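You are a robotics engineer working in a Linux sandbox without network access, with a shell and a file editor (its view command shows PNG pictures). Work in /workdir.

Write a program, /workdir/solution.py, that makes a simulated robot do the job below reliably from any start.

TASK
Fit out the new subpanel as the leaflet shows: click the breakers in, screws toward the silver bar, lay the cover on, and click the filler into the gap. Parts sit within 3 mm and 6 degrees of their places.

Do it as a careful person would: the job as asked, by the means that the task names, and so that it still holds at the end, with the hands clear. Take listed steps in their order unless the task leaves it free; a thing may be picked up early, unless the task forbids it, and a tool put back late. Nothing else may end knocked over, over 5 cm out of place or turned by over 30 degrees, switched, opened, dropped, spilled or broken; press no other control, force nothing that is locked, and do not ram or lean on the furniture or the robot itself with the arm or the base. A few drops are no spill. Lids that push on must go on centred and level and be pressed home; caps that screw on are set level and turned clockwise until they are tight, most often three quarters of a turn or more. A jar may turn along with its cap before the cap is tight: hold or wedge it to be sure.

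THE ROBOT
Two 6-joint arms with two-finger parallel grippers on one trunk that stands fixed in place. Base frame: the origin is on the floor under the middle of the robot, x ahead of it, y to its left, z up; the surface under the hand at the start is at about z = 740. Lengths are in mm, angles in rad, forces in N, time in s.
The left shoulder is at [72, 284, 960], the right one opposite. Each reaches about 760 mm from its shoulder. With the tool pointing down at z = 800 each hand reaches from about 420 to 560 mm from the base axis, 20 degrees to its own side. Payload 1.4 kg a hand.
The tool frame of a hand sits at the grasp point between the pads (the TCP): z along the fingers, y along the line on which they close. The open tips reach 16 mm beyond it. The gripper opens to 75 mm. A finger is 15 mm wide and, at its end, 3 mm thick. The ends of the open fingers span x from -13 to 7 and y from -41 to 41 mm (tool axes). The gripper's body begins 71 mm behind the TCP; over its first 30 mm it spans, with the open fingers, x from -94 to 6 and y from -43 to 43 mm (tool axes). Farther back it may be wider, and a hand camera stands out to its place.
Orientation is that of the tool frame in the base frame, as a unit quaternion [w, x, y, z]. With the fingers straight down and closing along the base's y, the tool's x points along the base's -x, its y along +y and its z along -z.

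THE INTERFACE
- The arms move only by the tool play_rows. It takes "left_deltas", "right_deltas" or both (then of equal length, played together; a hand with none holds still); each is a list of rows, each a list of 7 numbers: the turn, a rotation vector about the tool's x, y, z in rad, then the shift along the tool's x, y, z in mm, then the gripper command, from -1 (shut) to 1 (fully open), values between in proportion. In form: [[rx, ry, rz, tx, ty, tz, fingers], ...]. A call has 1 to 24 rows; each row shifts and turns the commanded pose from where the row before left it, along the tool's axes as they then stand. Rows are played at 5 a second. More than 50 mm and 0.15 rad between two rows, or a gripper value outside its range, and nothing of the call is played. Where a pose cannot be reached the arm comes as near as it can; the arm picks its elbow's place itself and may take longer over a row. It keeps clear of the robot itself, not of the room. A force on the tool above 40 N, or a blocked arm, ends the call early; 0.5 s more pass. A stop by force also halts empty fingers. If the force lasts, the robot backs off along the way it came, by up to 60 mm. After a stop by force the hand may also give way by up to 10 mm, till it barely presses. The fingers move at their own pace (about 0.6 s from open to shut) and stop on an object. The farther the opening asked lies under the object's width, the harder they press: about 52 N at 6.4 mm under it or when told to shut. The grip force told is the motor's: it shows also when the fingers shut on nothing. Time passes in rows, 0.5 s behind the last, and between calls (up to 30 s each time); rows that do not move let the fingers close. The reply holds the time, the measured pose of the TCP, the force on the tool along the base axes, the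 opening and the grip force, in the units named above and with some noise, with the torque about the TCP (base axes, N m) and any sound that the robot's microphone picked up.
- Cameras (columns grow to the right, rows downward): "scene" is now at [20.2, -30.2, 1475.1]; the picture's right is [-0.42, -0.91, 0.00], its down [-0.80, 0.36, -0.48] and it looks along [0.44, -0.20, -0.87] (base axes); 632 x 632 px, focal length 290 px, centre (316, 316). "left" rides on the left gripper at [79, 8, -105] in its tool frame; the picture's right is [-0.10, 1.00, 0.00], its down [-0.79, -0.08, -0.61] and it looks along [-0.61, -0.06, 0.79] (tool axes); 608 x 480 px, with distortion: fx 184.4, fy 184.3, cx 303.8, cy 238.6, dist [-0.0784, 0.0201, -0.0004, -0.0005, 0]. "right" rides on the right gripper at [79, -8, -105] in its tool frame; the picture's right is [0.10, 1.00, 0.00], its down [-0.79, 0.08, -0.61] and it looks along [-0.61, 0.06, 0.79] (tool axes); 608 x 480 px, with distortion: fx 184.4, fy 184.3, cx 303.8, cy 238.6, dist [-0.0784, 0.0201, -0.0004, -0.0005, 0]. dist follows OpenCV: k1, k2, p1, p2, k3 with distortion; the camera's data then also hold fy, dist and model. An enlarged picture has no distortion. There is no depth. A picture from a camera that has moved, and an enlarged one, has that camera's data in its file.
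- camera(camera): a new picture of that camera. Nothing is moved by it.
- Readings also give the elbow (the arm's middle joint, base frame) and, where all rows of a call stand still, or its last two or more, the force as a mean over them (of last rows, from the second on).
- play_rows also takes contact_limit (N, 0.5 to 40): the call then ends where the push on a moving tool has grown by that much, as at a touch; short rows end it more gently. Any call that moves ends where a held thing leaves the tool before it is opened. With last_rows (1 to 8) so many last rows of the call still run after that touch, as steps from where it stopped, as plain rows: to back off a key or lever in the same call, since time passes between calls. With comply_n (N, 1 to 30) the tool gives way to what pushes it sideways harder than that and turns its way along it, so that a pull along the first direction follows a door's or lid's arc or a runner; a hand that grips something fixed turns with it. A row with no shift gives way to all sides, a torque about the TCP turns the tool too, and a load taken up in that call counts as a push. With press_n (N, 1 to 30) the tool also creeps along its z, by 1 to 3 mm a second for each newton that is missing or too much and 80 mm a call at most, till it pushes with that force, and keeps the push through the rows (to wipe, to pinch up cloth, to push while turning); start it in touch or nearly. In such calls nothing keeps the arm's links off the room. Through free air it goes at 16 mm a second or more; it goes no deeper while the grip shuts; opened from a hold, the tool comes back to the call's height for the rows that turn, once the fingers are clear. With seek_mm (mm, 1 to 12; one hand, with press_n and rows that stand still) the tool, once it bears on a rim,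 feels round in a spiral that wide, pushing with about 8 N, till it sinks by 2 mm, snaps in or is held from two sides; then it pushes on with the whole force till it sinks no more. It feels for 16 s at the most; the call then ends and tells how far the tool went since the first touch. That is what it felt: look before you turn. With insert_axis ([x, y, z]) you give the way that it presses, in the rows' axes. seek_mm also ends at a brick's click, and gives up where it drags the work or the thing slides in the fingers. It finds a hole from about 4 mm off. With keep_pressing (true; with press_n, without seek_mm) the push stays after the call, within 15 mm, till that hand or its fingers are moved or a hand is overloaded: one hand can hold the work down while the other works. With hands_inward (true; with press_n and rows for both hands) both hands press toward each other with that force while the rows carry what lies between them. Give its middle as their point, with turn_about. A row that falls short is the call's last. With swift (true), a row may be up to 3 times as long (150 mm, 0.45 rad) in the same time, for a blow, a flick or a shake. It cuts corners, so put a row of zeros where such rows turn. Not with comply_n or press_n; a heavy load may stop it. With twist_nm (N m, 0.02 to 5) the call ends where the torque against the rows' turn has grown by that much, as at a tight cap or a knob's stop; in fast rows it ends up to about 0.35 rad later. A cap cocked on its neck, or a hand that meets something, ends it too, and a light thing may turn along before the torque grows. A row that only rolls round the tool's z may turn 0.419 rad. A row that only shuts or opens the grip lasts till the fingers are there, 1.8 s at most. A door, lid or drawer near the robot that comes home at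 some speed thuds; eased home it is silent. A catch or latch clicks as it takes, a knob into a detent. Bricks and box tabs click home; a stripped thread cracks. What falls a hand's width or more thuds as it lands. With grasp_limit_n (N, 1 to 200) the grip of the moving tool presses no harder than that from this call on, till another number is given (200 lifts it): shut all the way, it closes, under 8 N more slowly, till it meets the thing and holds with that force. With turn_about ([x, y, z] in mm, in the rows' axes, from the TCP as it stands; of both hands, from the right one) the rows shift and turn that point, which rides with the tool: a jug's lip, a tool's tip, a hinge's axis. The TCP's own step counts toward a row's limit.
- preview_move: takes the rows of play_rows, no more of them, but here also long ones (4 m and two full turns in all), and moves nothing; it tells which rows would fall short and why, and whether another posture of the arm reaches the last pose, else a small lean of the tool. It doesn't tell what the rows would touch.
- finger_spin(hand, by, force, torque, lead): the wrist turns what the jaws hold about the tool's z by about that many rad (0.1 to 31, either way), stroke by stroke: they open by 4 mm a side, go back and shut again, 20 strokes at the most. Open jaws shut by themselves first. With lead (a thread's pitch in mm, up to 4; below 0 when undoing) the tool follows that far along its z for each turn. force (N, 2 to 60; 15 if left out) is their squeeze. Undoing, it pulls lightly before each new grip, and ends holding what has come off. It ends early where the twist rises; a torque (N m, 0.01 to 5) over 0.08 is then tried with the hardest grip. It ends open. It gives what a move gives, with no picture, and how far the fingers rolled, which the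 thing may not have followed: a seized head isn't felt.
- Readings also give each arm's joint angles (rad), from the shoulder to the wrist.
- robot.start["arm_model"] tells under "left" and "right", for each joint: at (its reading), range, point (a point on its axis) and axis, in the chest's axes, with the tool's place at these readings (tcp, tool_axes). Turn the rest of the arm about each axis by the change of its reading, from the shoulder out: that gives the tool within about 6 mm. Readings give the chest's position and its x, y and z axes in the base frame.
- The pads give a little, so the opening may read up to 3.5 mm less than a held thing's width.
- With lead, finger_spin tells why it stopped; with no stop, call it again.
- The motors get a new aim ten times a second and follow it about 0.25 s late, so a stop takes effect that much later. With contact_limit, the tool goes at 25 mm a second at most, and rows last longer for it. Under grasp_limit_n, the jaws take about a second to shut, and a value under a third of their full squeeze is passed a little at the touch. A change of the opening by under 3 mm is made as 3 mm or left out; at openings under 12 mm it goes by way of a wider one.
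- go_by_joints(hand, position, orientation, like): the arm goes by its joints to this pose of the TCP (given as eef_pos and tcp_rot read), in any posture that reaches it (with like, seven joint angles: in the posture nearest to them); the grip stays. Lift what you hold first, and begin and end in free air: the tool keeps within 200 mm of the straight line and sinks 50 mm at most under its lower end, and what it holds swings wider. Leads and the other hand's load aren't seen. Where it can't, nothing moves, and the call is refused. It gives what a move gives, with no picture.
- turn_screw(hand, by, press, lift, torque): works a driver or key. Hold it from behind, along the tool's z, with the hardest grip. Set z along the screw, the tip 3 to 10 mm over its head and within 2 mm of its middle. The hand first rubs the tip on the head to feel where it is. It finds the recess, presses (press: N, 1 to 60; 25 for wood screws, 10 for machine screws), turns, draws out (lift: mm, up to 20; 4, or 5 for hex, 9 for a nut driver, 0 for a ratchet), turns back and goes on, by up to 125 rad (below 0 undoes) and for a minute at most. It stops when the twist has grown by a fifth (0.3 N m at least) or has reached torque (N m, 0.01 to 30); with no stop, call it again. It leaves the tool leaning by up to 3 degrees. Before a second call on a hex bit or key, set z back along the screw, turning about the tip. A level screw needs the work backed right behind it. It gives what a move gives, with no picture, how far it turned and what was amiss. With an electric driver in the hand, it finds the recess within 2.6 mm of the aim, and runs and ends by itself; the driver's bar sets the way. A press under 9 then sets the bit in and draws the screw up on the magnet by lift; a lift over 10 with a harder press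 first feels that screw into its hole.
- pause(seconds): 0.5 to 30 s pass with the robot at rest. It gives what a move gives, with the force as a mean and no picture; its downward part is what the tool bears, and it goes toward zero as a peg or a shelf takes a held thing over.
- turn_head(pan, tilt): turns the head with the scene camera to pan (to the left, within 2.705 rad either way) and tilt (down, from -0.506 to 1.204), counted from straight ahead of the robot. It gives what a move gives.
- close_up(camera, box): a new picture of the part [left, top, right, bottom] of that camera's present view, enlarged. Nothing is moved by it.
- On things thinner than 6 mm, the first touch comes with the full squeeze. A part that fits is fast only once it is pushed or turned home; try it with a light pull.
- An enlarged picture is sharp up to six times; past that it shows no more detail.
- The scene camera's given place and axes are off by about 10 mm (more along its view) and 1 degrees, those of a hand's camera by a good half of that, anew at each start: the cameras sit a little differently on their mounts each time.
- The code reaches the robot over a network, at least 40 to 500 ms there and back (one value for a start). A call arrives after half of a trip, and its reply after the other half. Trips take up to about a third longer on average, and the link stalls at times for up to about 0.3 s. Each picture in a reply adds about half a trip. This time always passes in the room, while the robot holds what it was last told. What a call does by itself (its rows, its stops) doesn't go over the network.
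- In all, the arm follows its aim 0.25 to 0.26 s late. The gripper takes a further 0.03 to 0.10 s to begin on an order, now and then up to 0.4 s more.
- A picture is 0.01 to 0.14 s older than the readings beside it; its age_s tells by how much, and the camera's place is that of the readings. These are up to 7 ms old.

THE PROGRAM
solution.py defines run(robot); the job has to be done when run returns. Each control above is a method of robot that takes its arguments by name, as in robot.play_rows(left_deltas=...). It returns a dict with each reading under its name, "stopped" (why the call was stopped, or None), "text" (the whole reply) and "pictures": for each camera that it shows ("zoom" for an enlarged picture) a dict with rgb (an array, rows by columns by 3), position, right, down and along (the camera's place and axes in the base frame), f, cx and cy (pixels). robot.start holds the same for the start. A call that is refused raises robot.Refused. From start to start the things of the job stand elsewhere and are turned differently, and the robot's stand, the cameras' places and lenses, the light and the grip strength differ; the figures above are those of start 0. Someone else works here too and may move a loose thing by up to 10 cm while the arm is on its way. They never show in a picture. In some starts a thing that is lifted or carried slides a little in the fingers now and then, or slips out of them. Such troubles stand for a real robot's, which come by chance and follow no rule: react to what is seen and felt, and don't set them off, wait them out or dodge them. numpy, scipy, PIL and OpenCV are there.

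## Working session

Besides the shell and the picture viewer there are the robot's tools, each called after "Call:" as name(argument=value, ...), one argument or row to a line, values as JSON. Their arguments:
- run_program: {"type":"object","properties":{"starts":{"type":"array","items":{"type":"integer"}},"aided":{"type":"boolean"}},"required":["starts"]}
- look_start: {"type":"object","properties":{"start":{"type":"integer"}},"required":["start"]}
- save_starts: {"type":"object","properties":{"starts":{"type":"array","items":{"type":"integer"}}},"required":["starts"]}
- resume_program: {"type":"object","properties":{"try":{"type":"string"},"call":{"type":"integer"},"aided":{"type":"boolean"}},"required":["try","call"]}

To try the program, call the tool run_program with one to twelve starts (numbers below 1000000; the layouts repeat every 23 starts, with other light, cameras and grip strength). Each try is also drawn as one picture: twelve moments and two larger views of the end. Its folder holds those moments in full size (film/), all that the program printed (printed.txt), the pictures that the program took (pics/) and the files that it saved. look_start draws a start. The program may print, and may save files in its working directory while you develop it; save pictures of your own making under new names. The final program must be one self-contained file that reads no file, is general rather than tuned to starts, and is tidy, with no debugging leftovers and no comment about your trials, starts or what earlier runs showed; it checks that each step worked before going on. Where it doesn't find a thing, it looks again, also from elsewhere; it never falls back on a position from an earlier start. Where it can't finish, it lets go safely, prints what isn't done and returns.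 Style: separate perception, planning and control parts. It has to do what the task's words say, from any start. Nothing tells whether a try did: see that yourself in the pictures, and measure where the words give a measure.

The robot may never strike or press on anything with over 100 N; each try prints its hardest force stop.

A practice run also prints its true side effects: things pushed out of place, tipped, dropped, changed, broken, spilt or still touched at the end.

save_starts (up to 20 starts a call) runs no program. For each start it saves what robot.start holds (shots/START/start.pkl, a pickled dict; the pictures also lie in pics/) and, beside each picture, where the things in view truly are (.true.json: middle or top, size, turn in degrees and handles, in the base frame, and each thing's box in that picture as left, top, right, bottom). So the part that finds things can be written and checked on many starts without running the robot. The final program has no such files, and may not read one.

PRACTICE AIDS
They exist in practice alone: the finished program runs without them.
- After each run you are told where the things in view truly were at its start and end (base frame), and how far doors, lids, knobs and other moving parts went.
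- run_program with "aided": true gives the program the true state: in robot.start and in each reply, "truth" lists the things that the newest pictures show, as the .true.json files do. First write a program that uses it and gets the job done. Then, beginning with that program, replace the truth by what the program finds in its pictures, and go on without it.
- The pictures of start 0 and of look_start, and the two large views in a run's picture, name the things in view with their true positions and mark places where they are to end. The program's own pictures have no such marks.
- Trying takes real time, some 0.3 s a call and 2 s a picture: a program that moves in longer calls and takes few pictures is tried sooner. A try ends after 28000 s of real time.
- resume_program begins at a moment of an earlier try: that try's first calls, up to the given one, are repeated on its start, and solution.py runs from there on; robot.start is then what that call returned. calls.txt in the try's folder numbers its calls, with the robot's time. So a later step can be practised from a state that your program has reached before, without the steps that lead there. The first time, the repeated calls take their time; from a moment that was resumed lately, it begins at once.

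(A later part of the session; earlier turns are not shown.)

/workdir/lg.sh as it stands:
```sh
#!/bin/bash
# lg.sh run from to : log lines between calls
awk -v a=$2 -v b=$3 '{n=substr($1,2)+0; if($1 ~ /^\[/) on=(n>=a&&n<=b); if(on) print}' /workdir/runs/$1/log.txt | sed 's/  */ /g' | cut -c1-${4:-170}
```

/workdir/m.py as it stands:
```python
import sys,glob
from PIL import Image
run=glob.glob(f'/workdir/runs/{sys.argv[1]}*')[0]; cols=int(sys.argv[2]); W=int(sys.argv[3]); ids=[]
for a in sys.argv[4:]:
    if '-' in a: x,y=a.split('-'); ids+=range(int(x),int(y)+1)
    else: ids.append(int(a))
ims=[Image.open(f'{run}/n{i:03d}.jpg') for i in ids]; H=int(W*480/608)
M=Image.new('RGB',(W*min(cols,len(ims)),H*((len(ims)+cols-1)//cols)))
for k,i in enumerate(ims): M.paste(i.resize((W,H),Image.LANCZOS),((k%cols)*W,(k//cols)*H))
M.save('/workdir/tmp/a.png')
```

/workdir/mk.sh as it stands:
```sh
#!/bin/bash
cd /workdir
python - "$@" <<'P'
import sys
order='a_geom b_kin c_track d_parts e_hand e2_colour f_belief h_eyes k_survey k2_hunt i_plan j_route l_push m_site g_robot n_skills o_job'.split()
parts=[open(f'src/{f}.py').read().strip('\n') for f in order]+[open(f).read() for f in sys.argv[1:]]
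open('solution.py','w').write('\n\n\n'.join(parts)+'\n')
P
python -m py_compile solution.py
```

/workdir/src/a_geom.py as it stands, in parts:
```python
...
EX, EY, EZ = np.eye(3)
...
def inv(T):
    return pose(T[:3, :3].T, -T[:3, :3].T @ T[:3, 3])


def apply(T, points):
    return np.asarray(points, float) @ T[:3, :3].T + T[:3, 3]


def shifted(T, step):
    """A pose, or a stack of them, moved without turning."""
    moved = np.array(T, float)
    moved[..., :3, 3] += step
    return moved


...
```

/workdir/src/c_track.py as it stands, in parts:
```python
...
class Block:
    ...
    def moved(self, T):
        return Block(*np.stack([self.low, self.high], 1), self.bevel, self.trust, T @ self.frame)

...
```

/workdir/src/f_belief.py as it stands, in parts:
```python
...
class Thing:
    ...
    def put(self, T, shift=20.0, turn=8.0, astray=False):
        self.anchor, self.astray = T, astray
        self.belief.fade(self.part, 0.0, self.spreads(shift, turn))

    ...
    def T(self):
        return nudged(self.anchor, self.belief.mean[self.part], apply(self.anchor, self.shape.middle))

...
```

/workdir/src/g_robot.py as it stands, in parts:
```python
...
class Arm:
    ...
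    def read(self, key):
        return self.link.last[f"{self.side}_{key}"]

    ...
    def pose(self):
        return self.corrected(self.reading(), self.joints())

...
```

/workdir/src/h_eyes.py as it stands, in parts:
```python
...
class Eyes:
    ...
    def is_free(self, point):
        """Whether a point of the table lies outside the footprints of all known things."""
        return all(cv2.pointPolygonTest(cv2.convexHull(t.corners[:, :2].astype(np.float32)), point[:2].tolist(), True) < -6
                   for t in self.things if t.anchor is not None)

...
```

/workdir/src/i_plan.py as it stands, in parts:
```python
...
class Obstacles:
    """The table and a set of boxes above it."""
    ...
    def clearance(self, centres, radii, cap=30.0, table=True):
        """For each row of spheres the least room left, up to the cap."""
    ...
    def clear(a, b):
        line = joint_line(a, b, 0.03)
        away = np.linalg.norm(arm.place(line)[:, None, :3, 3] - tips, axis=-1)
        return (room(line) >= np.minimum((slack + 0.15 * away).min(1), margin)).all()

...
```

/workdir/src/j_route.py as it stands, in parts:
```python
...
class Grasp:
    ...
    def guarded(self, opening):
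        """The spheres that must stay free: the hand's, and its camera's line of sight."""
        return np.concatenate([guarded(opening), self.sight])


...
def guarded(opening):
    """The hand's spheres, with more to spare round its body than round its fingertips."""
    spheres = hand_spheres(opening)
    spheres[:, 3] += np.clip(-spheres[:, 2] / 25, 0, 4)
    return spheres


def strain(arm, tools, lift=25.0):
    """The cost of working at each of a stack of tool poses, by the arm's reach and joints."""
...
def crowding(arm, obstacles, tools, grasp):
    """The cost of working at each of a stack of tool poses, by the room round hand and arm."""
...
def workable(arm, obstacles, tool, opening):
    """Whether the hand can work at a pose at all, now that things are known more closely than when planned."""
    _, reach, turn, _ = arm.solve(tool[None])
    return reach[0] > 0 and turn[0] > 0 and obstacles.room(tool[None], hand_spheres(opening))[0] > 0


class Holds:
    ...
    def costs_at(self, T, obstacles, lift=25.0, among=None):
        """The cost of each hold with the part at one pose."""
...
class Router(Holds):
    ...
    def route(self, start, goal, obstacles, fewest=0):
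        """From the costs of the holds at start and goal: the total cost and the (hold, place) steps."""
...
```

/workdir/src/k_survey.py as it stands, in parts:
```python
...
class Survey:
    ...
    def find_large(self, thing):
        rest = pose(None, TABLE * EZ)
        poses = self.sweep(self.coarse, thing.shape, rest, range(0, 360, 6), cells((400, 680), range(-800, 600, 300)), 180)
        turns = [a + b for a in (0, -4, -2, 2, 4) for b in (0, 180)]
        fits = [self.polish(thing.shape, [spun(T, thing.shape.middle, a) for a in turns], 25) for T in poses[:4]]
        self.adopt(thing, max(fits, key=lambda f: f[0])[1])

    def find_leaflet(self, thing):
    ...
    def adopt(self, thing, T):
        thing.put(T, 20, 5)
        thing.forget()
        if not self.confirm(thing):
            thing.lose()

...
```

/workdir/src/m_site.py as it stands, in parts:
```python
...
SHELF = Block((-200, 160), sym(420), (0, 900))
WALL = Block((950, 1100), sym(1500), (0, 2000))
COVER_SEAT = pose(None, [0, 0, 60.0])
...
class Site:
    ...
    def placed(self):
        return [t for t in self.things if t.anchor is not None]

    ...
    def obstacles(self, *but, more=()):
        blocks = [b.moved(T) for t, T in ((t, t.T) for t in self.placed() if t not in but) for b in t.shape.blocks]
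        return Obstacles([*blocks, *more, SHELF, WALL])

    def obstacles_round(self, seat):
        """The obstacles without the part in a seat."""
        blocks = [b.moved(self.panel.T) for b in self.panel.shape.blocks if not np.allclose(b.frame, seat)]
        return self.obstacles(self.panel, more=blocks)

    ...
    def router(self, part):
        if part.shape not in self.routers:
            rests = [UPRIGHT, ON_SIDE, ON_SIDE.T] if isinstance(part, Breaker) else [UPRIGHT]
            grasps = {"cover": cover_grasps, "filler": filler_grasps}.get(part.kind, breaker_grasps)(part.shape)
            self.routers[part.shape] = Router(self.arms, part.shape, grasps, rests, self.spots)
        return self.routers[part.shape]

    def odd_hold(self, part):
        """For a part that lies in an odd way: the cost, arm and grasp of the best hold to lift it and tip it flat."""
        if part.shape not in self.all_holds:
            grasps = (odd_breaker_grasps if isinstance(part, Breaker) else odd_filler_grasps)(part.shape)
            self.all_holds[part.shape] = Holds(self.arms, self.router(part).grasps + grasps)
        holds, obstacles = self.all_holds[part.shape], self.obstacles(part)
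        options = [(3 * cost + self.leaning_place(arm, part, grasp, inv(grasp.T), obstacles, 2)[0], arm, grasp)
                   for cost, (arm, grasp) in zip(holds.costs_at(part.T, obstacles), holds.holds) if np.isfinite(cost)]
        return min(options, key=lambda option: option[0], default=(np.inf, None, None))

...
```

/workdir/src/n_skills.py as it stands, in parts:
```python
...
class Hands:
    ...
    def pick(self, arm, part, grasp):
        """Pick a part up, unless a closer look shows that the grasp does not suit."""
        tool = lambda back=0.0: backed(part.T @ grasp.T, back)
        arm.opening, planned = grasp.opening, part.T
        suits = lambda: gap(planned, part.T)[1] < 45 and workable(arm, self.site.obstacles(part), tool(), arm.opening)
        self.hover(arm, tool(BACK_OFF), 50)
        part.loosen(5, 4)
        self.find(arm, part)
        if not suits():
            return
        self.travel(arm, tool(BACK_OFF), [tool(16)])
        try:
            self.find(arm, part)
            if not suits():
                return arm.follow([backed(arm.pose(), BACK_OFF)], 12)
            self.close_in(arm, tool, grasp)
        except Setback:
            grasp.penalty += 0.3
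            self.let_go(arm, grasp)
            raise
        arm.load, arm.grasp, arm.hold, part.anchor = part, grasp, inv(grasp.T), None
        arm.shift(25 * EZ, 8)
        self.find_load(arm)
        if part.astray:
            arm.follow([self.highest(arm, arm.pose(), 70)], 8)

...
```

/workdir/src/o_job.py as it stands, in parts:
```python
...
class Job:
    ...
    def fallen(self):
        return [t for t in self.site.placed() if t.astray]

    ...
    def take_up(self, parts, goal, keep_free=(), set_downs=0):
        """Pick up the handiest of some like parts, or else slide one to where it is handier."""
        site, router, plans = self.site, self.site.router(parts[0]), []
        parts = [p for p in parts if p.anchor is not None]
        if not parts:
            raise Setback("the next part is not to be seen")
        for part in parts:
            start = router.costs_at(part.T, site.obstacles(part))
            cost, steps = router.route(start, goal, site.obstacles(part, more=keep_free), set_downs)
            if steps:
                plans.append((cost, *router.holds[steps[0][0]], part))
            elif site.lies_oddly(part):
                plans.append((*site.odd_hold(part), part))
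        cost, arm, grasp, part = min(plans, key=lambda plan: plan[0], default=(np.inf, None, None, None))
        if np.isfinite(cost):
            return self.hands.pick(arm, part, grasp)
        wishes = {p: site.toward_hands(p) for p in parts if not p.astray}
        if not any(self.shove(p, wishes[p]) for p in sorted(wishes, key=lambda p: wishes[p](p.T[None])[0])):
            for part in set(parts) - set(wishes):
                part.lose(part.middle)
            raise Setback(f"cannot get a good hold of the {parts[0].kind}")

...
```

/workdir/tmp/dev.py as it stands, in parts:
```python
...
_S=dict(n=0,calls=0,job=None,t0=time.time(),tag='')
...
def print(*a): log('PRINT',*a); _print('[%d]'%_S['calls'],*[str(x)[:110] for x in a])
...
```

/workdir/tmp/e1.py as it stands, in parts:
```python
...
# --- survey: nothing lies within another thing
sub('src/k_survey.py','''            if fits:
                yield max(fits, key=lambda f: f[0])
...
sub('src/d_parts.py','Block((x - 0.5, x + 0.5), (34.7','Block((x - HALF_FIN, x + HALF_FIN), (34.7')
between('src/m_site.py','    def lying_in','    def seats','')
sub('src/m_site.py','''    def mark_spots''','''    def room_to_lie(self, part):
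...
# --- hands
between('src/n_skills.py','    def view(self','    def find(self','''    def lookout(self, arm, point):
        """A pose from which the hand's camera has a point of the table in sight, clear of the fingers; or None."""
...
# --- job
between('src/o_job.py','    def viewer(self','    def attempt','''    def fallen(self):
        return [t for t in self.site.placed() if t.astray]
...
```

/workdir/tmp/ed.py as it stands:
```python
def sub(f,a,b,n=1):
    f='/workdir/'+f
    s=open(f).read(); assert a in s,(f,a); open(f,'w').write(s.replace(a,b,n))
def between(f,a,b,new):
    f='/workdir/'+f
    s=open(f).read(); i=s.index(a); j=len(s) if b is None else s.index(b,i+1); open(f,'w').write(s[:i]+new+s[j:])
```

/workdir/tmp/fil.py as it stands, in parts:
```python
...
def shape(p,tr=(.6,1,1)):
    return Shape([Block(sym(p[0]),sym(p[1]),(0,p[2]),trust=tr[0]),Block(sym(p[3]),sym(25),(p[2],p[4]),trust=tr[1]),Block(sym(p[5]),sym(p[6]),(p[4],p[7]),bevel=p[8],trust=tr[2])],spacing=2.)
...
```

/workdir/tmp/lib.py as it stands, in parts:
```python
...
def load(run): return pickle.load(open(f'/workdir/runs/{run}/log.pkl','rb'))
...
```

```bash
cd /workdir; ./lg.sh 036_start9 1338 1380 220; ./lg.sh 037_start8 1675 1700 220 | head -20; python - <<'P'
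exec(open('tmp/ed.py').read())
between('tmp/dev.py',"        if 'cover' in _S['tag'] or 'filler'","    _S['txt']=","")
P
```

```text
[1340 1999] feel left -2.3 [4.2, -4.3, -5.1]
[1342 2000] look left panel #12 sc 0.70 least 0.70 merit 0.70 moved [ 0. -0.3 0.2] 0.3deg 
[1342 2000] inhand #13 sc 0.64 least 0.64 merit 0.64 moved [ 0. 0. -0.3] 0.2deg off nominal [-1.4 -0.9 1. ] [ 0.2 0.4 -0.5] 
[1342 2000] rel [ 1.1 1.3 38.3] [-0.1 0.2 0.1]
[1342 2000] lowered [ 1.1 1.3 38.3] [-0.1 0.2 0.1] F [-7.5, 5.1, -7.1]
[1342 2000] DROP cover (0, 37)
[1343 2002] PRINT Setback: dropped cover
[1354 2013] look head leaflet #13 sc 0.89 least 0.89 merit 0.89 moved [ 0. 0. -0.2] 0.1deg 
[1354 2013] look head panel #13 sc 0.29 least 0.29 merit 0.28 moved [3.2 3.2 0.1] 0.4deg FAILED
[1354 2013] look head filler #13 sc 0.84 least 0.84 merit 0.84 moved [ 0. -0. 0.] 0.0deg 
[1354 2013] look head cover #13 sc 0.65 least 0.65 merit 0.65 moved [0.2 0.1 0. ] 0.1deg 
[1354 2013] survey [('lea', [885, -69]), ('pan', [445, -79]), ('cov', [488, -72]), ('fil', [354, -345])]
[1354 2013] push left cover [488.2 -72.4 750.6] -> [443.4 -81.7 750.6] at [ 148.4 -115. 9.6]
[1357 2053] look left cover #14 sc 0.15 least 0.11 merit 0.13 moved [ 8.2 -4.6 4. ] 2.8deg T:[-52. -14.] tilt0 FAILED
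[1357 2053] PRINT Setback: the cover is not where it was
[1369 2066] look head leaflet #14 sc 0.89 least 0.89 merit 0.89 moved [ 0. -0. -0.2] 0.1deg 
[1369 2066] look head panel #14 sc 0.28 least 0.28 merit 0.26 moved [-0.4 -2.7 0.3] 1.7deg FAILED
[1369 2066] look head cover #14 sc 0.35 least 0.35 merit 0.29 moved [21.2 1.7 0.3] 0.2deg FAILED
[1369 2066] look head filler #14 sc 0.84 least 0.84 merit 0.84 moved [ 0. -0. 0.] 0.0deg 
[1369 2066] look head panel #14 sc 0.30 least 0.30 merit 0.27 moved [ 1.7 -1.7 0.1] 1.1deg FAILED
[1369 2066] look head cover #14 sc 0.37 least 0.37 merit 0.35 moved [-2. -0.2 -0.1] 0.5deg FAILED
[1369 2066] PRINT Setback: not found: panel, cover
[1380 2087] look head leaflet #14 sc 0.89 least 0.89 merit 0.89 moved [ 0. 0. -0.2] 0.1deg 
[1380 2087] look head filler #14 sc 0.84 least 0.84 merit 0.84 moved [-0. 0. 0.] 0.0deg 
[1380 2087] look head panel #14 sc 0.28 least 0.28 merit 0.28 moved [8.1 3.7 0.1] 0.7deg FAILED
[1380 2087] look head cover #14 sc 0.37 least 0.37 merit 0.35 moved [-2. -0.2 -0.1] 0.5deg FAILED
[1380 2087] PRINT Setback: not found: panel, cover
[1380 2087] STEP clear_hands real 1272
[1380 2087] PRINT Not done, still to go in: cover, filler
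[1380 2087] PRINT FINISHED real 1272
[1678 2257] feel left 0.0 [0.1, 1.4, -4.6]
[1679 2257] look right panel #19 sc 0.80 least 0.80 merit 0.79 moved [-0.1 -0.6 -0.2] 0.3deg 
[1679 2257] inhand #20 sc 0.67 least 0.67 merit 0.67 moved [-0.1 0.1 -0. ] 0.1deg off nominal [ 1. -0.3 -0.1] [-0. -0.1 -0.1] 
[1679 2257] rel [-0.1 0.4 18.1] [0.4 0.2 0. ]
[1679 2257] lowered [-0.1 0.4 18.1] [0.4 0.2 0. ] F [0.1, 1.4, -4.6]
[1679 2257] DROP cover (0, 18)
[1680 2259] PRINT Setback: dropped cover
[1691 2266] look head leaflet #20 sc 0.81 least 0.81 merit 0.80 moved [ 0. 0. -0.1] 0.2deg 
[1691 2266] look head panel #20 sc 0.30 least 0.30 merit 0.27 moved [ 4. 11.3 -0.1] 0.4deg FAILED
[1691 2266] look head filler #20 sc 0.77 least 0.77 merit 0.77 moved [ 0. 0. -0.] 0.1deg 
[1691 2266] look head cover #20 sc 0.36 least 0.32 merit 0.36 moved [-16.6 -0.2 -0. ] 2.2deg FAILED
[1691 2266] look_for_fallen cover [ 365.5 -177.8 845.9]
[1693 2266] hunt #21 47s [ 366. -184.] T:[ 370. -200. 810.] t0 | 1.78 [ 369. -193. 807.] t1 | 1.65 [ 365. -188. 819.] t2 | 1.49 [ 348. -179. 851.] t6
[1696 2308] look right panel #22 sc 0.45 least 0.45 merit 0.36 moved [-2.5 0.2 9.5] 1.3deg FAILED
[1697 2308] choose True [ 369.5 -193.2 807. ] t1 True
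[1697 2308] Traceback (most recent call last):
 File "solution.py", line 2864, in run
 try: job.run(); print('FINISHED real %.0f'%(time.time()-_S['t0']))
 ~~~~~~~^^
 File "solution.py", line 2891, in _run
```

```bash
cd /workdir; python - <<'P'
exec(open('tmp/ed.py').read())
sub('src/k_survey.py','''        self.adopt(thing, max(fits, key=lambda f: f[0])[1])
''','''        inner = thing.shape.middle + 0.6 * (thing.shape.corners - thing.shape.middle)
        fits = [(score, T) for score, T in fits if all(self.eyes.is_free(point) for point in apply(T, inner))]
        if fits:
            self.adopt(thing, max(fits, key=lambda f: f[0])[1])
''')
P
./mk.sh tmp/dev.py tmp/cfg.py
```

```text
(no output)
```

Call:
resume_program(
  try="035_start9",
  call=1259,
  aided=true,
)

```text
start 9: the program ran to its end; ended at 2261 s after 238 calls; force stops 0; side effects: sp socket7 was dropped, not set down; sp light6 was dropped, not set down; sp cover was dropped, not set down; picture: runs/038_start9/film.png
truly, at the start (base frame, mm): new subpanel middle [595.0, -61.0, 774.0], turned -84.0 degrees; subpanel cover middle [778.0, 352.0, 750.0], turned -7.0 degrees; double breaker middle [430.0, 240.0, 765.0], turned -128.0 degrees; twenty amp breaker middle [346.0, 418.0, 752.0], turned -142.0 degrees; fifteen amp breaker middle [408.0, 20.0, 752.0], turned -87.0 degrees; ground fault breaker middle [672.0, 162.0, 752.0], turned -51.0 degrees; twenty amp breaker middle [488.0, 391.0, 752.0], turned -15.0 degrees; fifteen amp breaker middle [538.0, -533.0, 752.0], turned -131.0 degrees; fifteen amp breaker middle [476.0, -290.0, 752.0], turned -148.0 degrees; twenty amp breaker middle [644.0, -318.0, 752.0], turned 11.0 degrees; filler plate middle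 [346.0, -350.0, 750.0], turned 127.0 degrees
truly, at the end (base frame, mm): new subpanel middle [435.0, -87.0, 774.0], turned -85.0 degrees; subpanel cover middle [436.0, -87.0, 810.0], turned -85.0 degrees; double breaker middle [441.0, 15.0, 794.0], turned -85.0 degrees; twenty amp breaker middle [445.0, -23.0, 794.0], turned -86.0 degrees; fifteen amp breaker middle [459.0, -175.0, 794.0], turned -85.0 degrees; ground fault breaker middle [449.0, -73.0, 794.0], turned -85.0 degrees; twenty amp breaker middle [451.0, -99.0, 794.0], turned -86.0 degrees; fifteen amp breaker middle [447.0, -48.0, 794.0], turned -85.0 degrees; fifteen amp breaker middle [456.0, -149.0, 794.0], turned -85.0 degrees; twenty amp breaker middle [460.0, -200.0, 794.0], turned -85.0 degrees; filler plate middle [454.0, -124.0, 821.0], turned -86.0 degrees
[1333] Setback: dropped cover
[1435] Setback: dropped filler
[1497] The subpanel is fitted out.
[1497] FINISHED real 351
```

Call:
resume_program(
  try="035_start8",
  call=1562,
  aided=true,
)

```text
start 8: the program ran to its end; ended at 2422 s after 171 calls; force stops 0; side effects: none; picture: runs/039_start8/film.png
truly, at the start (base frame, mm): new subpanel middle [370.0, -201.0, 774.0], turned 5.0 degrees; subpanel cover middle [737.0, 116.0, 750.0], turned 117.0 degrees; double breaker middle [504.0, 211.0, 765.0], turned 52.0 degrees; twenty amp breaker middle [461.0, -16.0, 752.0], turned -45.0 degrees; fifteen amp breaker middle [482.0, -383.0, 752.0], turned 178.0 degrees; ground fault breaker middle [470.0, 60.0, 752.0], turned -21.0 degrees; twenty amp breaker middle [602.0, -258.0, 752.0], turned -110.0 degrees; fifteen amp breaker middle [449.0, -513.0, 752.0], turned -41.0 degrees; fifteen amp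 breaker middle [297.0, -602.0, 752.0], turned 172.0 degrees; twenty amp breaker middle [367.0, -375.0, 752.0], turned 125.0 degrees; filler plate middle [553.0, -729.0, 750.0], turned -21.0 degrees
truly, at the end (base frame, mm): new subpanel middle [371.0, -201.0, 774.0], turned 5.0 degrees; subpanel cover middle [372.0, -201.0, 810.0], turned 5.0 degrees; double breaker middle [268.0, -195.0, 794.0], turned 5.0 degrees; twenty amp breaker middle [382.0, -185.0, 794.0], turned 5.0 degrees; fifteen amp breaker middle [331.0, -189.0, 794.0], turned 5.0 degrees; ground fault breaker middle [357.0, -187.0, 794.0], turned 5.0 degrees; twenty amp breaker middle [306.0, -192.0, 794.0], turned 5.0 degrees; fifteen amp breaker middle [432.0, -180.0, 794.0], turned 5.0 degrees; fifteen amp breaker middle [458.0, -178.0, 794.0], turned 6.0 degrees; twenty amp breaker middle [483.0, -176.0, 794.0], turned 6.0 degrees; filler plate middle [553.0, -729.0, 750.0], turned -21.0 degrees
[1678] Setback: dropped cover
[1695] Setback: cannot get a good hold of the cover
[1713] Setback: cannot get a good hold of the cover
[1731] Setback: cannot get a good hold of the cover
[1733] Not done, still to go in: cover, filler
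[1733] FINISHED real 340
```

```bash
cd /workdir; ./lg.sh 039_start8 1676 1714 220; ./lg.sh 038_start9 1330 1497 200 | grep -vE "bear|look head (lea|fil)"
```

```text
[1676 2254] feel left -0.7 [-1.7, 0.4, -5.9]
[1677 2254] look right panel #19 sc 0.80 least 0.80 merit 0.79 moved [ 0.4 -0.8 0.1] 0.3deg 
[1677 2254] inhand #20 sc 0.69 least 0.69 merit 0.69 moved [-0.1 0.2 -0. ] 0.1deg off nominal [ 1.5 -0.3 -6. ] [0.4 0.8 0.2] 
[1677 2254] rel [-0.6 0.9 17.2] [ 0.1 0. -0.1]
[1677 2254] lowered [-0.6 0.9 17.2] [ 0.1 0. -0.1] F [-1.7, 0.4, -5.9]
[1677 2254] DROP cover (0, 18)
[1678 2256] PRINT Setback: dropped cover
[1689 2263] look head leaflet #20 sc 0.81 least 0.81 merit 0.80 moved [-0. -0. -0.] 0.2deg 
[1689 2263] look head panel #20 sc 0.32 least 0.32 merit 0.30 moved [-3.3 9.5 -0.1] 0.4deg FAILED
[1689 2263] look head filler #20 sc 0.77 least 0.77 merit 0.77 moved [-0. 0. -0.] 0.1deg 
[1689 2263] look head cover #20 sc 0.21 least 0.17 merit 0.19 moved [ 0.3 -2.6 -0.3] 0.9deg FAILED
[1689 2263] look_for_fallen cover [ 364.1 -177.2 850.3]
[1691 2263] hunt #21 41s [ 364. -183.] T:[ 372. -201. 810.] t0 | 1.74 [ 371. -193. 808.] t1 | 1.64 [ 370. -191. 811.] t1 | 1.56 [ 351. -183. 838.] t4
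[1694 2304] look right panel #22 sc 0.46 least 0.46 merit 0.37 moved [-2. -0.7 9.9] 1.0deg FAILED
[1695 2304] choose True [ 371.2 -193.4 807.7] t1 True
[1695 2304] look head cover #29 sc 0.75 least 0.75 merit 0.75 moved [ 2.8 -1.5 -6. ] 1.3deg 
[1695 2304] look right cover #30 sc 0.74 least 0.74 merit 0.70 moved [-2.7 3.9 6.4] 1.5deg 
[1695 2304] survey [('lea', [811, -314]), ('pan', [367, -193]), ('cov', [373, -194]), ('fil', [554, -723])]
[1695 2304] PRINT Setback: cannot get a good hold of the cover
[1707 2317] look head leaflet #30 sc 0.81 least 0.81 merit 0.80 moved [ 0. 0. -0.1] 0.2deg 
[1707 2317] look head panel #30 sc 0.32 least 0.32 merit 0.30 moved [-3.4 10. -0.1] 0.4deg FAILED
[1707 2317] look head filler #30 sc 0.77 least 0.77 merit 0.77 moved [ 0. -0. -0.] 0.1deg 
[1707 2317] look head cover #30 sc 0.21 least 0.20 merit 0.21 moved [-0.1 14.8 0.1] 0.2deg FAILED
[1707 2317] look_for_fallen cover [ 373.1 -194.3 804.1]
[1709 2317] hunt #31 44s [ 373. -194.] T:[ 372. -201. 810.] t0 | 1.77 [ 371. -193. 808.] t1 | 1.68 [ 367. -189. 818.] t1 | 1.57 [ 349. -182. 845.] t5
[1712 2359] look right panel #32 sc 0.46 least 0.46 merit 0.39 moved [-0.2 -3.1 5.8] 0.6deg FAILED
[1713 2359] choose True [ 371. -193.4 807.7] t1 True
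[1713 2359] look head cover #39 sc 0.75 least 0.75 merit 0.75 moved [ 2.7 -1.6 -5.8] 1.1deg 
[1713 2359] look right cover #40 sc 0.75 least 0.75 merit 0.74 moved [-1. 1.8 1.7] 0.6deg 
[1713 2359] survey [('lea', [811, -314]), ('pan', [367, -193]), ('cov', [373, -195]), ('fil', [554, -723])]
[1713 2359] PRINT Setback: cannot get a good hold of the cover
[1330 1984] inhand #9 sc 0.56 least 0.56 merit 0.55 moved [-1.9 0.5 -0.8] 0.8deg off nominal [-2.2 -0.3 0.3] [0.1 0.8 0.1] 
[1330 1984] install left cover N-33/108
[1332 1990] DROP cover [-23.3 -25.8 148.9]
[1333 1992] ! left None ['heard: thud'] [-1.2, 0.2, -0.9] 58.1
[1333 1992] PRINT Setback: dropped cover
[1344 2002] look head panel #9 sc 0.40 least 0.40 merit 0.39 moved [-0.1 0.3 0.2] 0.4deg FAILED
[1344 2002] look_for_fallen cover [431.7 -62.4 983.1]
[1346 2002] hunt #10 47s [432. -62.] T:[391. -67. 826.] t11 | 1.96 [400. -62. 824.] t11 | 1.55 [398. -64. 831.] t27 | 1.32 [426. -60. 821.] t7
[1349 2045] look right panel #11 sc 0.64 least 0.64 merit 0.63 moved [-1.2 -0.9 -1.3] 0.6deg 
[1350 2045] choose True [400. -61.8 823.6] t11 True
[1350 2045] look head cover #16 sc 0.78 least 0.78 merit 0.78 moved [ 0. 0. -0.] 0.0deg 
[1350 2045] look right cover #17 sc 0.71 least 0.71 merit 0.70 moved [ 0. -0.5 1.9] 0.6deg 
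[1350 2045] survey [('lea', [885, -69]), ('pan', [442, -82]), ('cov', [400, -62]), ('fil', [354, -345])]
[1350 2045] pick right cover N+0/140 [399.7 -61.8 824.6]
[1352 2052] look right cover #18 sc 0.66 least 0.66 merit 0.66 moved [-1.1 1. 0.9] 0.4deg 
[1355 2055] look right cover #19 sc 0.67 least 0.67 merit 0.67 moved [ 0.2 -1. 1. ] 0.2deg 
[1361 2063] opening 0 -> 48.3 [0.9, 1.6, 3.8]
[1363 2064] inhand #20 sc 0.69 least 0.69 merit 0.69 moved [ 0. 1.3 -0.8] 0.2deg off nominal [ 1.3 0. -0.8] [ 0.2 0. -0.1] 
[1364 2068] install right cover N+0/140
[1367 2070] look right panel #21 sc 0.61 least 0.61 merit 0.61 moved [ 1.1 -2.5 0.6] 0.3deg 
[1368 2070] inhand #22 sc 0.69 least 0.69 merit 0.69 moved [-0. -0. -0.3] 0.2deg off nominal [ 1.3 -0.1 -1.1] [ 0.2 -0.1 -0.1] 
[1373 2077] feel left -1.4 [8.9, 5.6, -4.2]
[1375 2078] look right panel #23 sc 0.58 least 0.58 merit 0.58 moved [-0. 0.1 -0.1] 0.2deg 
[1375 2078] inhand #24 sc 0.70 least 0.70 merit 0.70 moved [ 0.1 -0. 0.1] 0.1deg off nominal [ 1.3 0. -1. ] [ 0.2 -0.1 -0.1] 
[1375 2078] rel [ 0.8 -0.3 35.8] [-0.1 0.1 -0.3]
[1379 2084] feel left 0.3 [-2.0, -1.3, -5.0]
[1381 2084] look right panel #25 sc 0.57 least 0.57 merit 0.56 moved [0.1 0.9 0.7] 0.5deg 
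[1381 2084] inhand #26 sc 0.74 least 0.74 merit 0.73 moved [ 0.3 -0.2 0.2] 0.2deg off nominal [ 1.1 0.3 -0.8] [ 0.3 0.1 -0.3] 
[1381 2084] rel [ 1.4 -0.4 15.5] [-0.2 0.1 -0.2]
[1391 2095] feel left -3.0 [9.7, 6.9, 11.5]
[1391 2095] lowered [ 0.5 -0. -3. ] [-0.1 0.1 -0.3] F [9.7, 6.9, 11.5]
[1393 2098] opening 64 -> 64.2 [-4.2, -2.2, 2.9]
[1394 2100] STEP fit_filler real 198
[1405 2112] look head panel #26 sc 0.63 least 0.63 merit 0.61 moved [ 0.4 0.3 -1. ] 0.4deg 
[1405 2112] survey [('lea', [885, -69]), ('pan', [443, -83]), ('fil', [354, -345])]
[1405 2112] pick right filler N+0/66 [ 353.7 -345.1 749.9]
[1408 2121] look right filler #27 sc 0.65 least 0.65 merit 0.65 moved [-0.4 0.2 -1.9] 0.7deg 
[1411 2124] look right filler #28 sc 0.47 least 0.47 merit 0.47 moved [ 0. -1.1 0.2] 0.4deg 
[1416 2130] opening 0 -> 24.7 [1.6, 0.3, -0.5]
[1418 2131] inhand #29 sc 0.50 least 0.50 merit 0.50 moved [ 0.1 -0.2 0.2] 0.2deg off nominal [0.3 0. 0.2] [-0. -0.2 -0. ] 
[1418 2131] install right filler N+0/66
[1421 2142] look right panel #30 sc 0.69 least 0.69 merit 0.68 moved [-0.3 -0. -1.4] 0.7deg 
[1422 2142] inhand #31 sc 0.56 least 0.56 merit 0.56 moved [ 0.2 -1.3 0.2] 0.9deg off nominal [-0.9 0. 0.3] [-0.2 -1. -0.1] 
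[1427 2150] feel left -0.1 [-2.9, -1.4, -0.6]
[1428 2150] look right panel #32 sc 0.55 least 0.55 merit 0.55 moved [-0.2 0.2 -0.2] 0.3deg 
[1428 2150] inhand #33 sc 0.59 least 0.59 merit 0.59 moved [-0.5 0.7 -1.3] 1.0deg off nominal [-0.3 -0.4 -1. ] [-0. -0.1 0.1] 
[1428 2150] rel [-1. -0.9 22.8] [-0.4 0.9 -0.2]
[1432 2155] feel left 0.6 [-1.2, -0.6, 1.9]
[1434 2156] look right panel #34 sc 0.52 least 0.52 merit 0.51 moved [-0.5 0.5 0. ] 0.3deg 
[1434 2156] inhand #35 sc 0.60 least 0.60 merit 0.60 moved [-0. 0.1 -0.1] 0.1deg off nominal [-0.3 -0.4 -1.2] [-0.1 -0.2 0. ] 
[1434 2156] rel [ 1.1 0.2 12.2] [-0. -0.3 -0.3]
[1434 2156] lowered [ 1.1 0.2 12.2] [-0. -0.3 -0.3] F [-4.7, -3.1, -0.1]
[1434 2156] DROP filler (0, 13)
[1435 2159] PRINT Setback: dropped filler
[1446 2170] look head panel #35 sc 0.64 least 0.64 merit 0.61 moved [-0.2 0.2 -0.9] 0.5deg 
[1446 2170] look_for_fallen filler [ 462.7 -116.7 852.9]
[1448 2170] hunt #36 13s [ 487. -129.] T:[ 454. -123. 822.] t0 | 1.73 [ 454. -117. 834.] t9 | 1.71 [ 462. -117. 821.] t1 | 1.71 [ 462. -117. 821.] t1
[1451 2202] look right panel #37 sc 0.55 least 0.55 merit 0.55 moved [-0.7 0.4 -1.8] 0.7deg 
[1452 2202] choose True [ 462.2 -117.3 821. ] t1 True
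[1452 2202] look right filler #47 sc 0.73 least 0.73 merit 0.73 moved [-4.2 1.2 6. ] 0.9deg 
[1452 2202] survey [('lea', [885, -69]), ('pan', [443, -82]), ('fil', [463, -118])]
[1452 2202] pick right filler N+0/76 [ 462.9 -117.6 819.8]
[1454 2209] look right filler #48 sc 0.71 least 0.71 merit 0.70 moved [-4.1 0.5 4.1] 2.5deg 
[1457 2212] look right filler #49 sc 0.70 least 0.70 merit 0.70 moved [-1. 0.3 0.2] 0.7deg 
[1462 2218] opening 0 -> 11.0 [-2.5, -1.4, -0.2]
[1464 2219] inhand #50 sc 0.69 least 0.69 merit 0.68 moved [-0.2 -0.3 1. ] 1.0deg off nominal [-0.3 0.1 1. ] [-0.8 0. 0.6] 
[1465 2222] install right filler N+0/76
[1467 2223] look right panel #51 sc 0.65 least 0.65 merit 0.65 moved [-1.2 2.1 -1.4] 0.4deg 
[1468 2223] inhand #52 sc 0.61 least 0.56 merit 0.61 moved [ 0.9 0.1 -1.7] 1.2deg off nominal [ 0.4 0.1 -0.6] [-0.9 1.1 1. ] 
[1471 2229] feel left 0.8 [-7.3, -3.0, -0.2]
[1472 2229] look right panel #53 sc 0.48 least 0.48 merit 0.46 moved [-0.8 -0.2 0.5] 1.0deg 
[1472 2229] inhand #54 sc 0.63 least 0.63 merit 0.62 moved [-0.5 -0.4 0.7] 0.4deg off nominal [-0.1 0.4 0.1] [-1.1 0.9 0.8] 
[1472 2229] rel [-0.3 -0.6 25.2] [ 0.2 -0.4 -0.3]
[1477 2235] feel left -0.5 [-8.4, -3.5, -0.6]
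[1478 2235] look right panel #55 sc 0.49 least 0.49 merit 0.48 moved [-0.1 -0.2 1.3] 0.6deg 
[1478 2235] inhand #56 sc 0.68 least 0.68 merit 0.68 moved [-0.1 -0.1 0.3] 0.4deg off nominal [-0.2 0.5 0.4] [-1.2 0.7 0.4] 
[1478 2235] rel [ 0.3 0.1 11.8] [ 0.2 -0.2 -0.2]
[1486 2244] feel left 1.1 [5.2, 1.5, 8.9]
[1486 2244] lowered [ 0.3 -0.9 1.1] [-0.2 0. -0.1] F [5.2, 1.5, 8.9]
[1490 2248] ! right None ['heard: snap'] [-4.7, -1.8, 11.9] 11.0
[1493 2250] pressed 9 [-0.2 -0.8 1.1] [-0.2 0.2 -0.3] F [3.4, 1.3, -0.6]
[1494 2253] opening 22 -> 22.0 [-1.8, -1.2, 0.0]
[1495 2255] STEP secure real 349
[1495 2255] STEP clear_hands real 349
[1497 2261] PRINT The subpanel is fitted out.
[1497 2261] PRINT FINISHED real 351
```

```bash
cd /workdir; python - <<'P'
exec(open('tmp/ed.py').read())
sub('src/m_site.py','''    def obstacles_round(self, seat):''','''    def obstacles_beside(self, part):
        """The obstacles to picking a part up. What a fallen one lies on cannot reach up into it, so it gets leeway."""
        blocks = [b.moved(t.T) for t in self.placed() if t is not part for b in t.shape.blocks]
        leeway = pose(None, -EZ * part.astray * (8.0 if part is self.cover else 2.5))
        return Obstacles([*(b.moved(leeway) for b in blocks), SHELF, WALL])

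    def obstacles_round(self, seat):''')
sub('src/m_site.py','''holds.costs_at(part.T, obstacles), holds.holds)''','''holds.costs_at(part.T, self.obstacles_beside(part)), holds.holds)''')
sub('src/m_site.py','''                   for cost, (arm, grasp) in zip(holds.costs_at(part.T, self.obstacles_beside(part)), holds.holds) if np.isfinite(cost)]''',
'''                   for cost, (arm, grasp) in zip(costs, holds.holds) if np.isfinite(cost)]''')
sub('src/m_site.py','''        options = [(3 * cost''','''        costs = holds.costs_at(part.T, self.obstacles_beside(part))
        options = [(3 * cost''')
sub('src/o_job.py','router.costs_at(part.T, site.obstacles(part))','router.costs_at(part.T, site.obstacles_beside(part))')
sub('src/n_skills.py','workable(arm, self.site.obstacles(part), tool(), arm.opening)','workable(arm, self.site.obstacles_beside(part), tool(), arm.opening)')
P
./mk.sh tmp/dev.py tmp/cfg.py
```

```text
(no output)
```

Call:
resume_program(
  try="035_start8",
  call=1562,
  aided=true,
)

```text
start 8: the program ran to its end; ended at 2527 s after 306 calls; force stops 0; side effects: none; picture: runs/040_start8/film.png
truly, at the start (base frame, mm): new subpanel middle [370.0, -201.0, 774.0], turned 5.0 degrees; subpanel cover middle [737.0, 116.0, 750.0], turned 117.0 degrees; double breaker middle [504.0, 211.0, 765.0], turned 52.0 degrees; twenty amp breaker middle [461.0, -16.0, 752.0], turned -45.0 degrees; fifteen amp breaker middle [482.0, -383.0, 752.0], turned 178.0 degrees; ground fault breaker middle [470.0, 60.0, 752.0], turned -21.0 degrees; twenty amp breaker middle [602.0, -258.0, 752.0], turned -110.0 degrees; fifteen amp breaker middle [449.0, -513.0, 752.0], turned -41.0 degrees; fifteen amp breaker middle [297.0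, -602.0, 752.0], turned 172.0 degrees; twenty amp breaker middle [367.0, -375.0, 752.0], turned 125.0 degrees; filler plate middle [553.0, -729.0, 750.0], turned -21.0 degrees
truly, at the end (base frame, mm): new subpanel middle [371.0, -201.0, 774.0], turned 5.0 degrees; subpanel cover middle [370.0, -200.0, 810.0], turned 5.0 degrees; double breaker middle [268.0, -195.0, 794.0], turned 5.0 degrees; twenty amp breaker middle [382.0, -185.0, 794.0], turned 5.0 degrees; fifteen amp breaker middle [331.0, -189.0, 794.0], turned 5.0 degrees; ground fault breaker middle [357.0, -187.0, 794.0], turned 5.0 degrees; twenty amp breaker middle [306.0, -192.0, 794.0], turned 5.0 degrees; fifteen amp breaker middle [432.0, -180.0, 794.0], turned 5.0 degrees; fifteen amp breaker middle [458.0, -178.0, 794.0], turned 6.0 degrees; twenty amp breaker middle [483.0, -176.0, 794.0], turned 5.0 degrees; filler plate middle [409.0, -264.0, 822.0], turned 13.0 degrees
[1669] Setback: dropped cover
[1784] Setback: dropped filler
[1815] Setback: the fingers missed their hold
[1840] Setback: the fingers missed their hold
[1866] Setback: the fingers missed their hold
[1868] Not done, still to go in: filler
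[1868] FINISHED real 354
```

Call:
resume_program(
  try="035_start9",
  call=1259,
  aided=true,
)

```text
start 9: the program ran to its end; ended at 2192 s after 149 calls; force stops 0; side effects: none; picture: runs/041_start9/film.png
truly, at the start (base frame, mm): new subpanel middle [595.0, -61.0, 774.0], turned -84.0 degrees; subpanel cover middle [778.0, 352.0, 750.0], turned -7.0 degrees; double breaker middle [430.0, 240.0, 765.0], turned -128.0 degrees; twenty amp breaker middle [346.0, 418.0, 752.0], turned -142.0 degrees; fifteen amp breaker middle [408.0, 20.0, 752.0], turned -87.0 degrees; ground fault breaker middle [672.0, 162.0, 752.0], turned -51.0 degrees; twenty amp breaker middle [488.0, 391.0, 752.0], turned -15.0 degrees; fifteen amp breaker middle [538.0, -533.0, 752.0], turned -131.0 degrees; fifteen amp breaker middle [476.0, -290.0, 752.0], turned -148.0 degrees; twenty amp breaker middle [644.0, -318.0, 752.0], turned 11.0 degrees; filler plate middle [346.0, -350.0, 750.0], turned 127.0 degrees
truly, at the end (base frame, mm): new subpanel middle [435.0, -87.0, 774.0], turned -85.0 degrees; subpanel cover middle [436.0, -88.0, 810.0], turned -85.0 degrees; double breaker middle [441.0, 15.0, 794.0], turned -85.0 degrees; twenty amp breaker middle [445.0, -23.0, 794.0], turned -86.0 degrees; fifteen amp breaker middle [459.0, -175.0, 794.0], turned -85.0 degrees; ground fault breaker middle [449.0, -73.0, 794.0], turned -85.0 degrees; twenty amp breaker middle [451.0, -99.0, 794.0], turned -86.0 degrees; fifteen amp breaker middle [447.0, -48.0, 794.0], turned -85.0 degrees; fifteen amp breaker middle [456.0, -149.0, 794.0], turned -85.0 degrees; twenty amp breaker middle [460.0, -200.0, 794.0], turned -85.0 degrees; filler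 plate middle [346.0, -350.0, 750.0], turned 127.0 degrees
[1350] Setback: dropped cover
[1368] Setback: cannot get a good hold of the cover
[1388] Setback: cannot get a good hold of the cover
[1406] Setback: cannot get a good hold of the cover
[1408] Not done, still to go in: cover, filler
[1408] FINISHED real 340
```

```bash
cd /workdir; ./lg.sh 041_start9 1349 1390 200 | grep -vE "bear|look head (lea|fil)"; ./lg.sh 040_start8 1782 1866 200 | grep -vE "bear|look head (lea)"
```

```text
[1349 2006] look left panel #14 sc 0.76 least 0.76 merit 0.75 moved [-1.2 -1.2 0.1] 0.3deg 
[1349 2006] inhand #15 sc 0.70 least 0.70 merit 0.70 moved [ 0.1 0. -0. ] 0.0deg off nominal [-2.1 -0.9 1.7] [ 0.3 0.3 -0.5] 
[1349 2006] rel [-0.9 1.1 17.8] [-0. 0.4 0.1]
[1349 2006] lowered [-0.9 1.1 17.8] [-0. 0.4 0.1] F [0.5, -0.1, -5.0]
[1349 2006] DROP cover (0, 18)
[1350 2008] PRINT Setback: dropped cover
[1362 2020] look head panel #15 sc 0.29 least 0.29 merit 0.28 moved [-0. -0.7 0.4] 1.9deg FAILED
[1362 2020] look_for_fallen cover [463.5 -82. 849.2]
[1364 2020] hunt #16 43s [463. -82.] T:[436. -88. 810.] t0 | 1.77 [445. -82. 809.] t0 | 1.60 [446. -82. 808.] t0 | 1.40 [434. -77. 825.] t8
[1367 2064] look right panel #17 sc 0.52 least 0.52 merit 0.46 moved [-1.8 -2.9 0.5] 2.5deg 
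[1368 2064] choose True [445.2 -82.1 808.7] t0 True
[1368 2064] look head cover #25 sc 0.77 least 0.77 merit 0.77 moved [ 0.7 -0.2 -1.4] 0.3deg 
[1368 2064] look right cover #26 sc 0.61 least 0.61 merit 0.53 moved [-6.7 -0.9 0.8] 2.2deg 
[1368 2064] survey [('lea', [885, -69]), ('pan', [443, -82]), ('cov', [445, -82]), ('fil', [354, -345])]
[1368 2064] PRINT Setback: cannot get a good hold of the cover
[1381 2078] look head panel #26 sc 0.29 least 0.29 merit 0.28 moved [0.3 2.3 0.5] 1.6deg FAILED
[1381 2078] look_for_fallen cover [445.3 -82.2 808. ]
[1383 2078] hunt #27 46s [445. -82.] T:[436. -88. 810.] t0 | 1.81 [445. -82. 809.] t0 | 1.64 [438. -78. 819.] t2 | 1.36 [430. -75. 831.] t11
[1387 2124] look right panel #28 sc 0.47 least 0.46 merit 0.42 moved [-2.6 -1.3 3.8] 0.7deg 
[1388 2124] choose True [445.1 -82.3 808.7] t0 True
[1388 2124] look head cover #36 sc 0.78 least 0.78 merit 0.78 moved [ 0.6 -0.1 -1.3] 0.3deg 
[1388 2124] look right cover #37 sc 0.66 least 0.66 merit 0.59 moved [-1.9 0.4 -2.6] 1.7deg 
[1388 2124] survey [('lea', [885, -69]), ('pan', [442, -84]), ('cov', [446, -82]), ('fil', [353, -345])]
[1388 2124] PRINT Setback: cannot get a good hold of the cover
[1783 2412] DROP filler [-19.8 -40.3 113.7]
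[1784 2413] ! right None ['heard: thud'] [2.6, -0.5, 0.5] 22.0
[1784 2413] PRINT Setback: dropped filler
[1795 2419] look head panel #43 sc 0.66 least 0.66 merit 0.63 moved [ 0. -0. -1.1] 0.4deg 
[1795 2419] look_for_fallen filler [ 388. -218.2 952.3]
[1797 2419] hunt #44 13s [ 430. -254.] T:[ 410. -259. 822.] t127 | 1.66 [ 409. -252. 822.] t114 | 1.61 [ 404. -250. 827.] t130 | 1.55 [ 399. -247. 836.] t131
[1800 2447] look right panel #45 sc 0.72 least 0.72 merit 0.70 moved [ 1.3 3.3 -3.8] 0.4deg 
[1801 2447] choose True [ 409.1 -251.9 822.4] t114 True
[1801 2447] look head filler #52 sc 0.74 least 0.74 merit 0.74 moved [ 2. -1.2 -3.4] 0.6deg 
[1801 2447] look right filler #53 sc 0.70 least 0.70 merit 0.70 moved [-1.9 0.9 3.2] 0.9deg 
[1801 2447] survey [('lea', [811, -314]), ('pan', [368, -192]), ('fil', [409, -252])]
[1801 2447] pick right filler N+144/98 [ 409.4 -252.1 822. ]
[1803 2452] look right filler #54 sc 0.76 least 0.76 merit 0.75 moved [ 5. 0.9 -5. ] 4.3deg 
[1806 2455] look right filler #55 sc 0.63 least 0.63 merit 0.62 moved [ 1.2 -1. 0.1] 0.8deg 
[1813 2462] opening 0 -> 48.6 [1.7, 1.1, 1.1]
[1814 2463] opening 55 -> 54.6 [0.5, 0.7, 0.2]
[1815 2465] PRINT Setback: the fingers missed their hold
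[1827 2473] look head panel #55 sc 0.67 least 0.67 merit 0.64 moved [ 0.1 -0.2 -1.1] 0.4deg 
[1827 2473] look head filler #55 sc 0.83 least 0.83 merit 0.82 moved [-1.8 -2.4 -0.7] 2.2deg 
[1827 2473] survey [('lea', [811, -314]), ('pan', [368, -192]), ('fil', [412, -254])]
[1827 2473] pick right filler N+144/54 [ 412.3 -254.2 817.2]
[1830 2483] look right filler #56 sc 0.75 least 0.75 merit 0.75 moved [ 1.6 2.4 -2.1] 2.4deg 
[1833 2485] look right filler #57 sc 0.58 least 0.58 merit 0.57 moved [ 1.3 -0.9 1.3] 0.8deg 
[1838 2491] opening 0 -> 48.3 [-0.5, -0.3, -0.2]
[1839 2492] opening 55 -> 55.3 [-0.1, 0.0, 0.1]
[1840 2494] PRINT Setback: the fingers missed their hold
[1852 2502] look head panel #57 sc 0.67 least 0.67 merit 0.64 moved [-0. -0. -1.] 0.4deg 
[1852 2502] look head filler #57 sc 0.82 least 0.82 merit 0.82 moved [-0.9 -2.7 0.2] 1.8deg 
[1852 2502] survey [('lea', [811, -314]), ('pan', [368, -192]), ('fil', [413, -255])]
[1852 2502] pick right filler N+162/71 [ 413.4 -255.5 816.1]
[1855 2510] look right filler #58 sc 0.84 least 0.84 merit 0.84 moved [2. 3.4 1.5] 4.8deg 
[1858 2513] look right filler #59 sc 0.65 least 0.65 merit 0.65 moved [ 0.3 -0.8 1.5] 0.7deg 
[1864 2519] opening 0 -> 45.8 [1.9, 0.6, 0.6]
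[1865 2520] opening 55 -> 54.9 [0.7, -0.8, -0.5]
[1866 2522] PRINT Setback: the fingers missed their hold
[1866 2522] STEP clear_hands real 352
```

```bash
cd /workdir; cat > tmp/ck.py <<'P'
import types,sys,pickle
exec(open('/workdir/tmp/lib.py').read())
m=types.ModuleType('sol'); m.__dict__.update(globals()); sys.modules['sol']=m
def ck(p):
    job,_=pickle.load(open('/workdir/runs/'+p,'rb')); job.site.routers.clear(); job.site.all_holds.clear(); return job
P
cat > tmp/t9.py <<'P'
exec(open('/workdir/tmp/ck.py').read())
job=ck('041_start9/ck_clear_hands.pkl'); S=job.site; C=S.cover
print(C.lost_near,C.astray,S.panel.T[:3,3])
for d in ([0,0,0],[3,0,-2],[2,2,-2],[0,3,0],[0,-3,0]):
    C.put(shifted(S.panel.T@COVER_SEAT,d),astray=True); R=S.router(C)
    a=R.costs_at(C.T,S.obstacles_beside(C)); print(d,np.sort(a)[:5])
    g=R.costs_at(S.panel.T@COVER_SEAT,S.obstacles(C),55); print('  goal',np.sort(g)[:5]); g=R.costs_at(S.panel.T@COVER_SEAT,S.obstacles(*job.fallen()),55); print('  goal',np.sort(g)[:5])
    print(R.route(a,g,S.obstacles(C))[0])
P
python tmp/t9.py; python m.py 041_start9 4 400 16 17 25 26
```

```text
[446.62 -82.31 805.16] True [442.54 -84.38 740.  ]
[0, 0, 0] [0.51 0.51 0.51 0.51 0.62]
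  goal [0.69 0.69 0.69 0.79 0.81]
  goal [0.69 0.69 0.69 0.79 0.81]
1.2017963368942182
[3, 0, -2] [inf inf inf inf inf]
  goal [0.69 0.69 0.69 0.79 0.81]
  goal [0.69 0.69 0.69 0.79 0.81]
inf
[2, 2, -2] [inf inf inf inf inf]
  goal [0.69 0.69 0.69 0.79 0.81]
  goal [0.69 0.69 0.69 0.79 0.81]
inf
[0, 3, 0] [0.56 0.56 0.56 0.57 0.67]
  goal [0.69 0.69 0.69 0.79 0.81]
  goal [0.69 0.69 0.69 0.79 0.81]
1.2522259250586307
[0, -3, 0] [0.47 0.47 0.47 0.47 0.58]
  goal [0.69 0.69 0.69 0.79 0.81]
  goal [0.69 0.69 0.69 0.79 0.81]
1.1606765120005123
```

```bash
cd /workdir; cat >> tmp/t9.py <<'P'
C.put(shifted(S.panel.T@COVER_SEAT,[2,2,-2]),astray=True); ob=S.obstacles_beside(C)
for arm,g in R.holds[:7]:
    tool=(C.T@g.T)[None]; wide=g.guarded(g.opening)
    c=apply(tool[0],wide[:,:3]); rooms=ob.clearance(c[:,None],wide[:,3:4]); k=rooms.argmin()
    print(strain(arm,tool),crowding(arm,ob,tool,g),rooms[k],wide[k],apply(inv(S.panel.T),c[k]),g.opening)
P
python tmp/t9.py | tail -7; grep -n "SIGHT_LINE" -A3 src/e_hand.py
```

```text
[0.] [inf] 8.5 [ 6.5  33.65 13.5   1.5 ] [-2.84 51.07 70.2 ] 64.3
[0.16] [inf] 8.5 [ 6.5  33.65 13.5   1.5 ] [-3.59 51.07 70.2 ] 64.3
[inf] [inf] 8.5 [ 6.5  33.65 13.5   1.5 ] [-4.51 51.07 70.2 ] 64.3
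[inf] [inf] 8.5 [-1.83 33.65 13.5   1.5 ] [ 3.02 51.07 70.2 ] 64.3
[inf] [inf] 8.5 [-1.83 33.65 13.5   1.5 ] [ 2.19 51.07 70.2 ] 64.3
[inf] [inf] 8.5 [-1.83 33.65 13.5   1.5 ] [ 1.18 51.07 70.2 ] 64.3
[inf] [inf] 3.4385269927978506 [-83.     0.   -78.    16.12] [118.24  17.42 102.73] 64.3
30:SIGHT_LINE = np.linspace([64, 0, -80, 9], [19, 0, -13, 3], 8)
31-
32-
33-def hand_spheres(opening):
```

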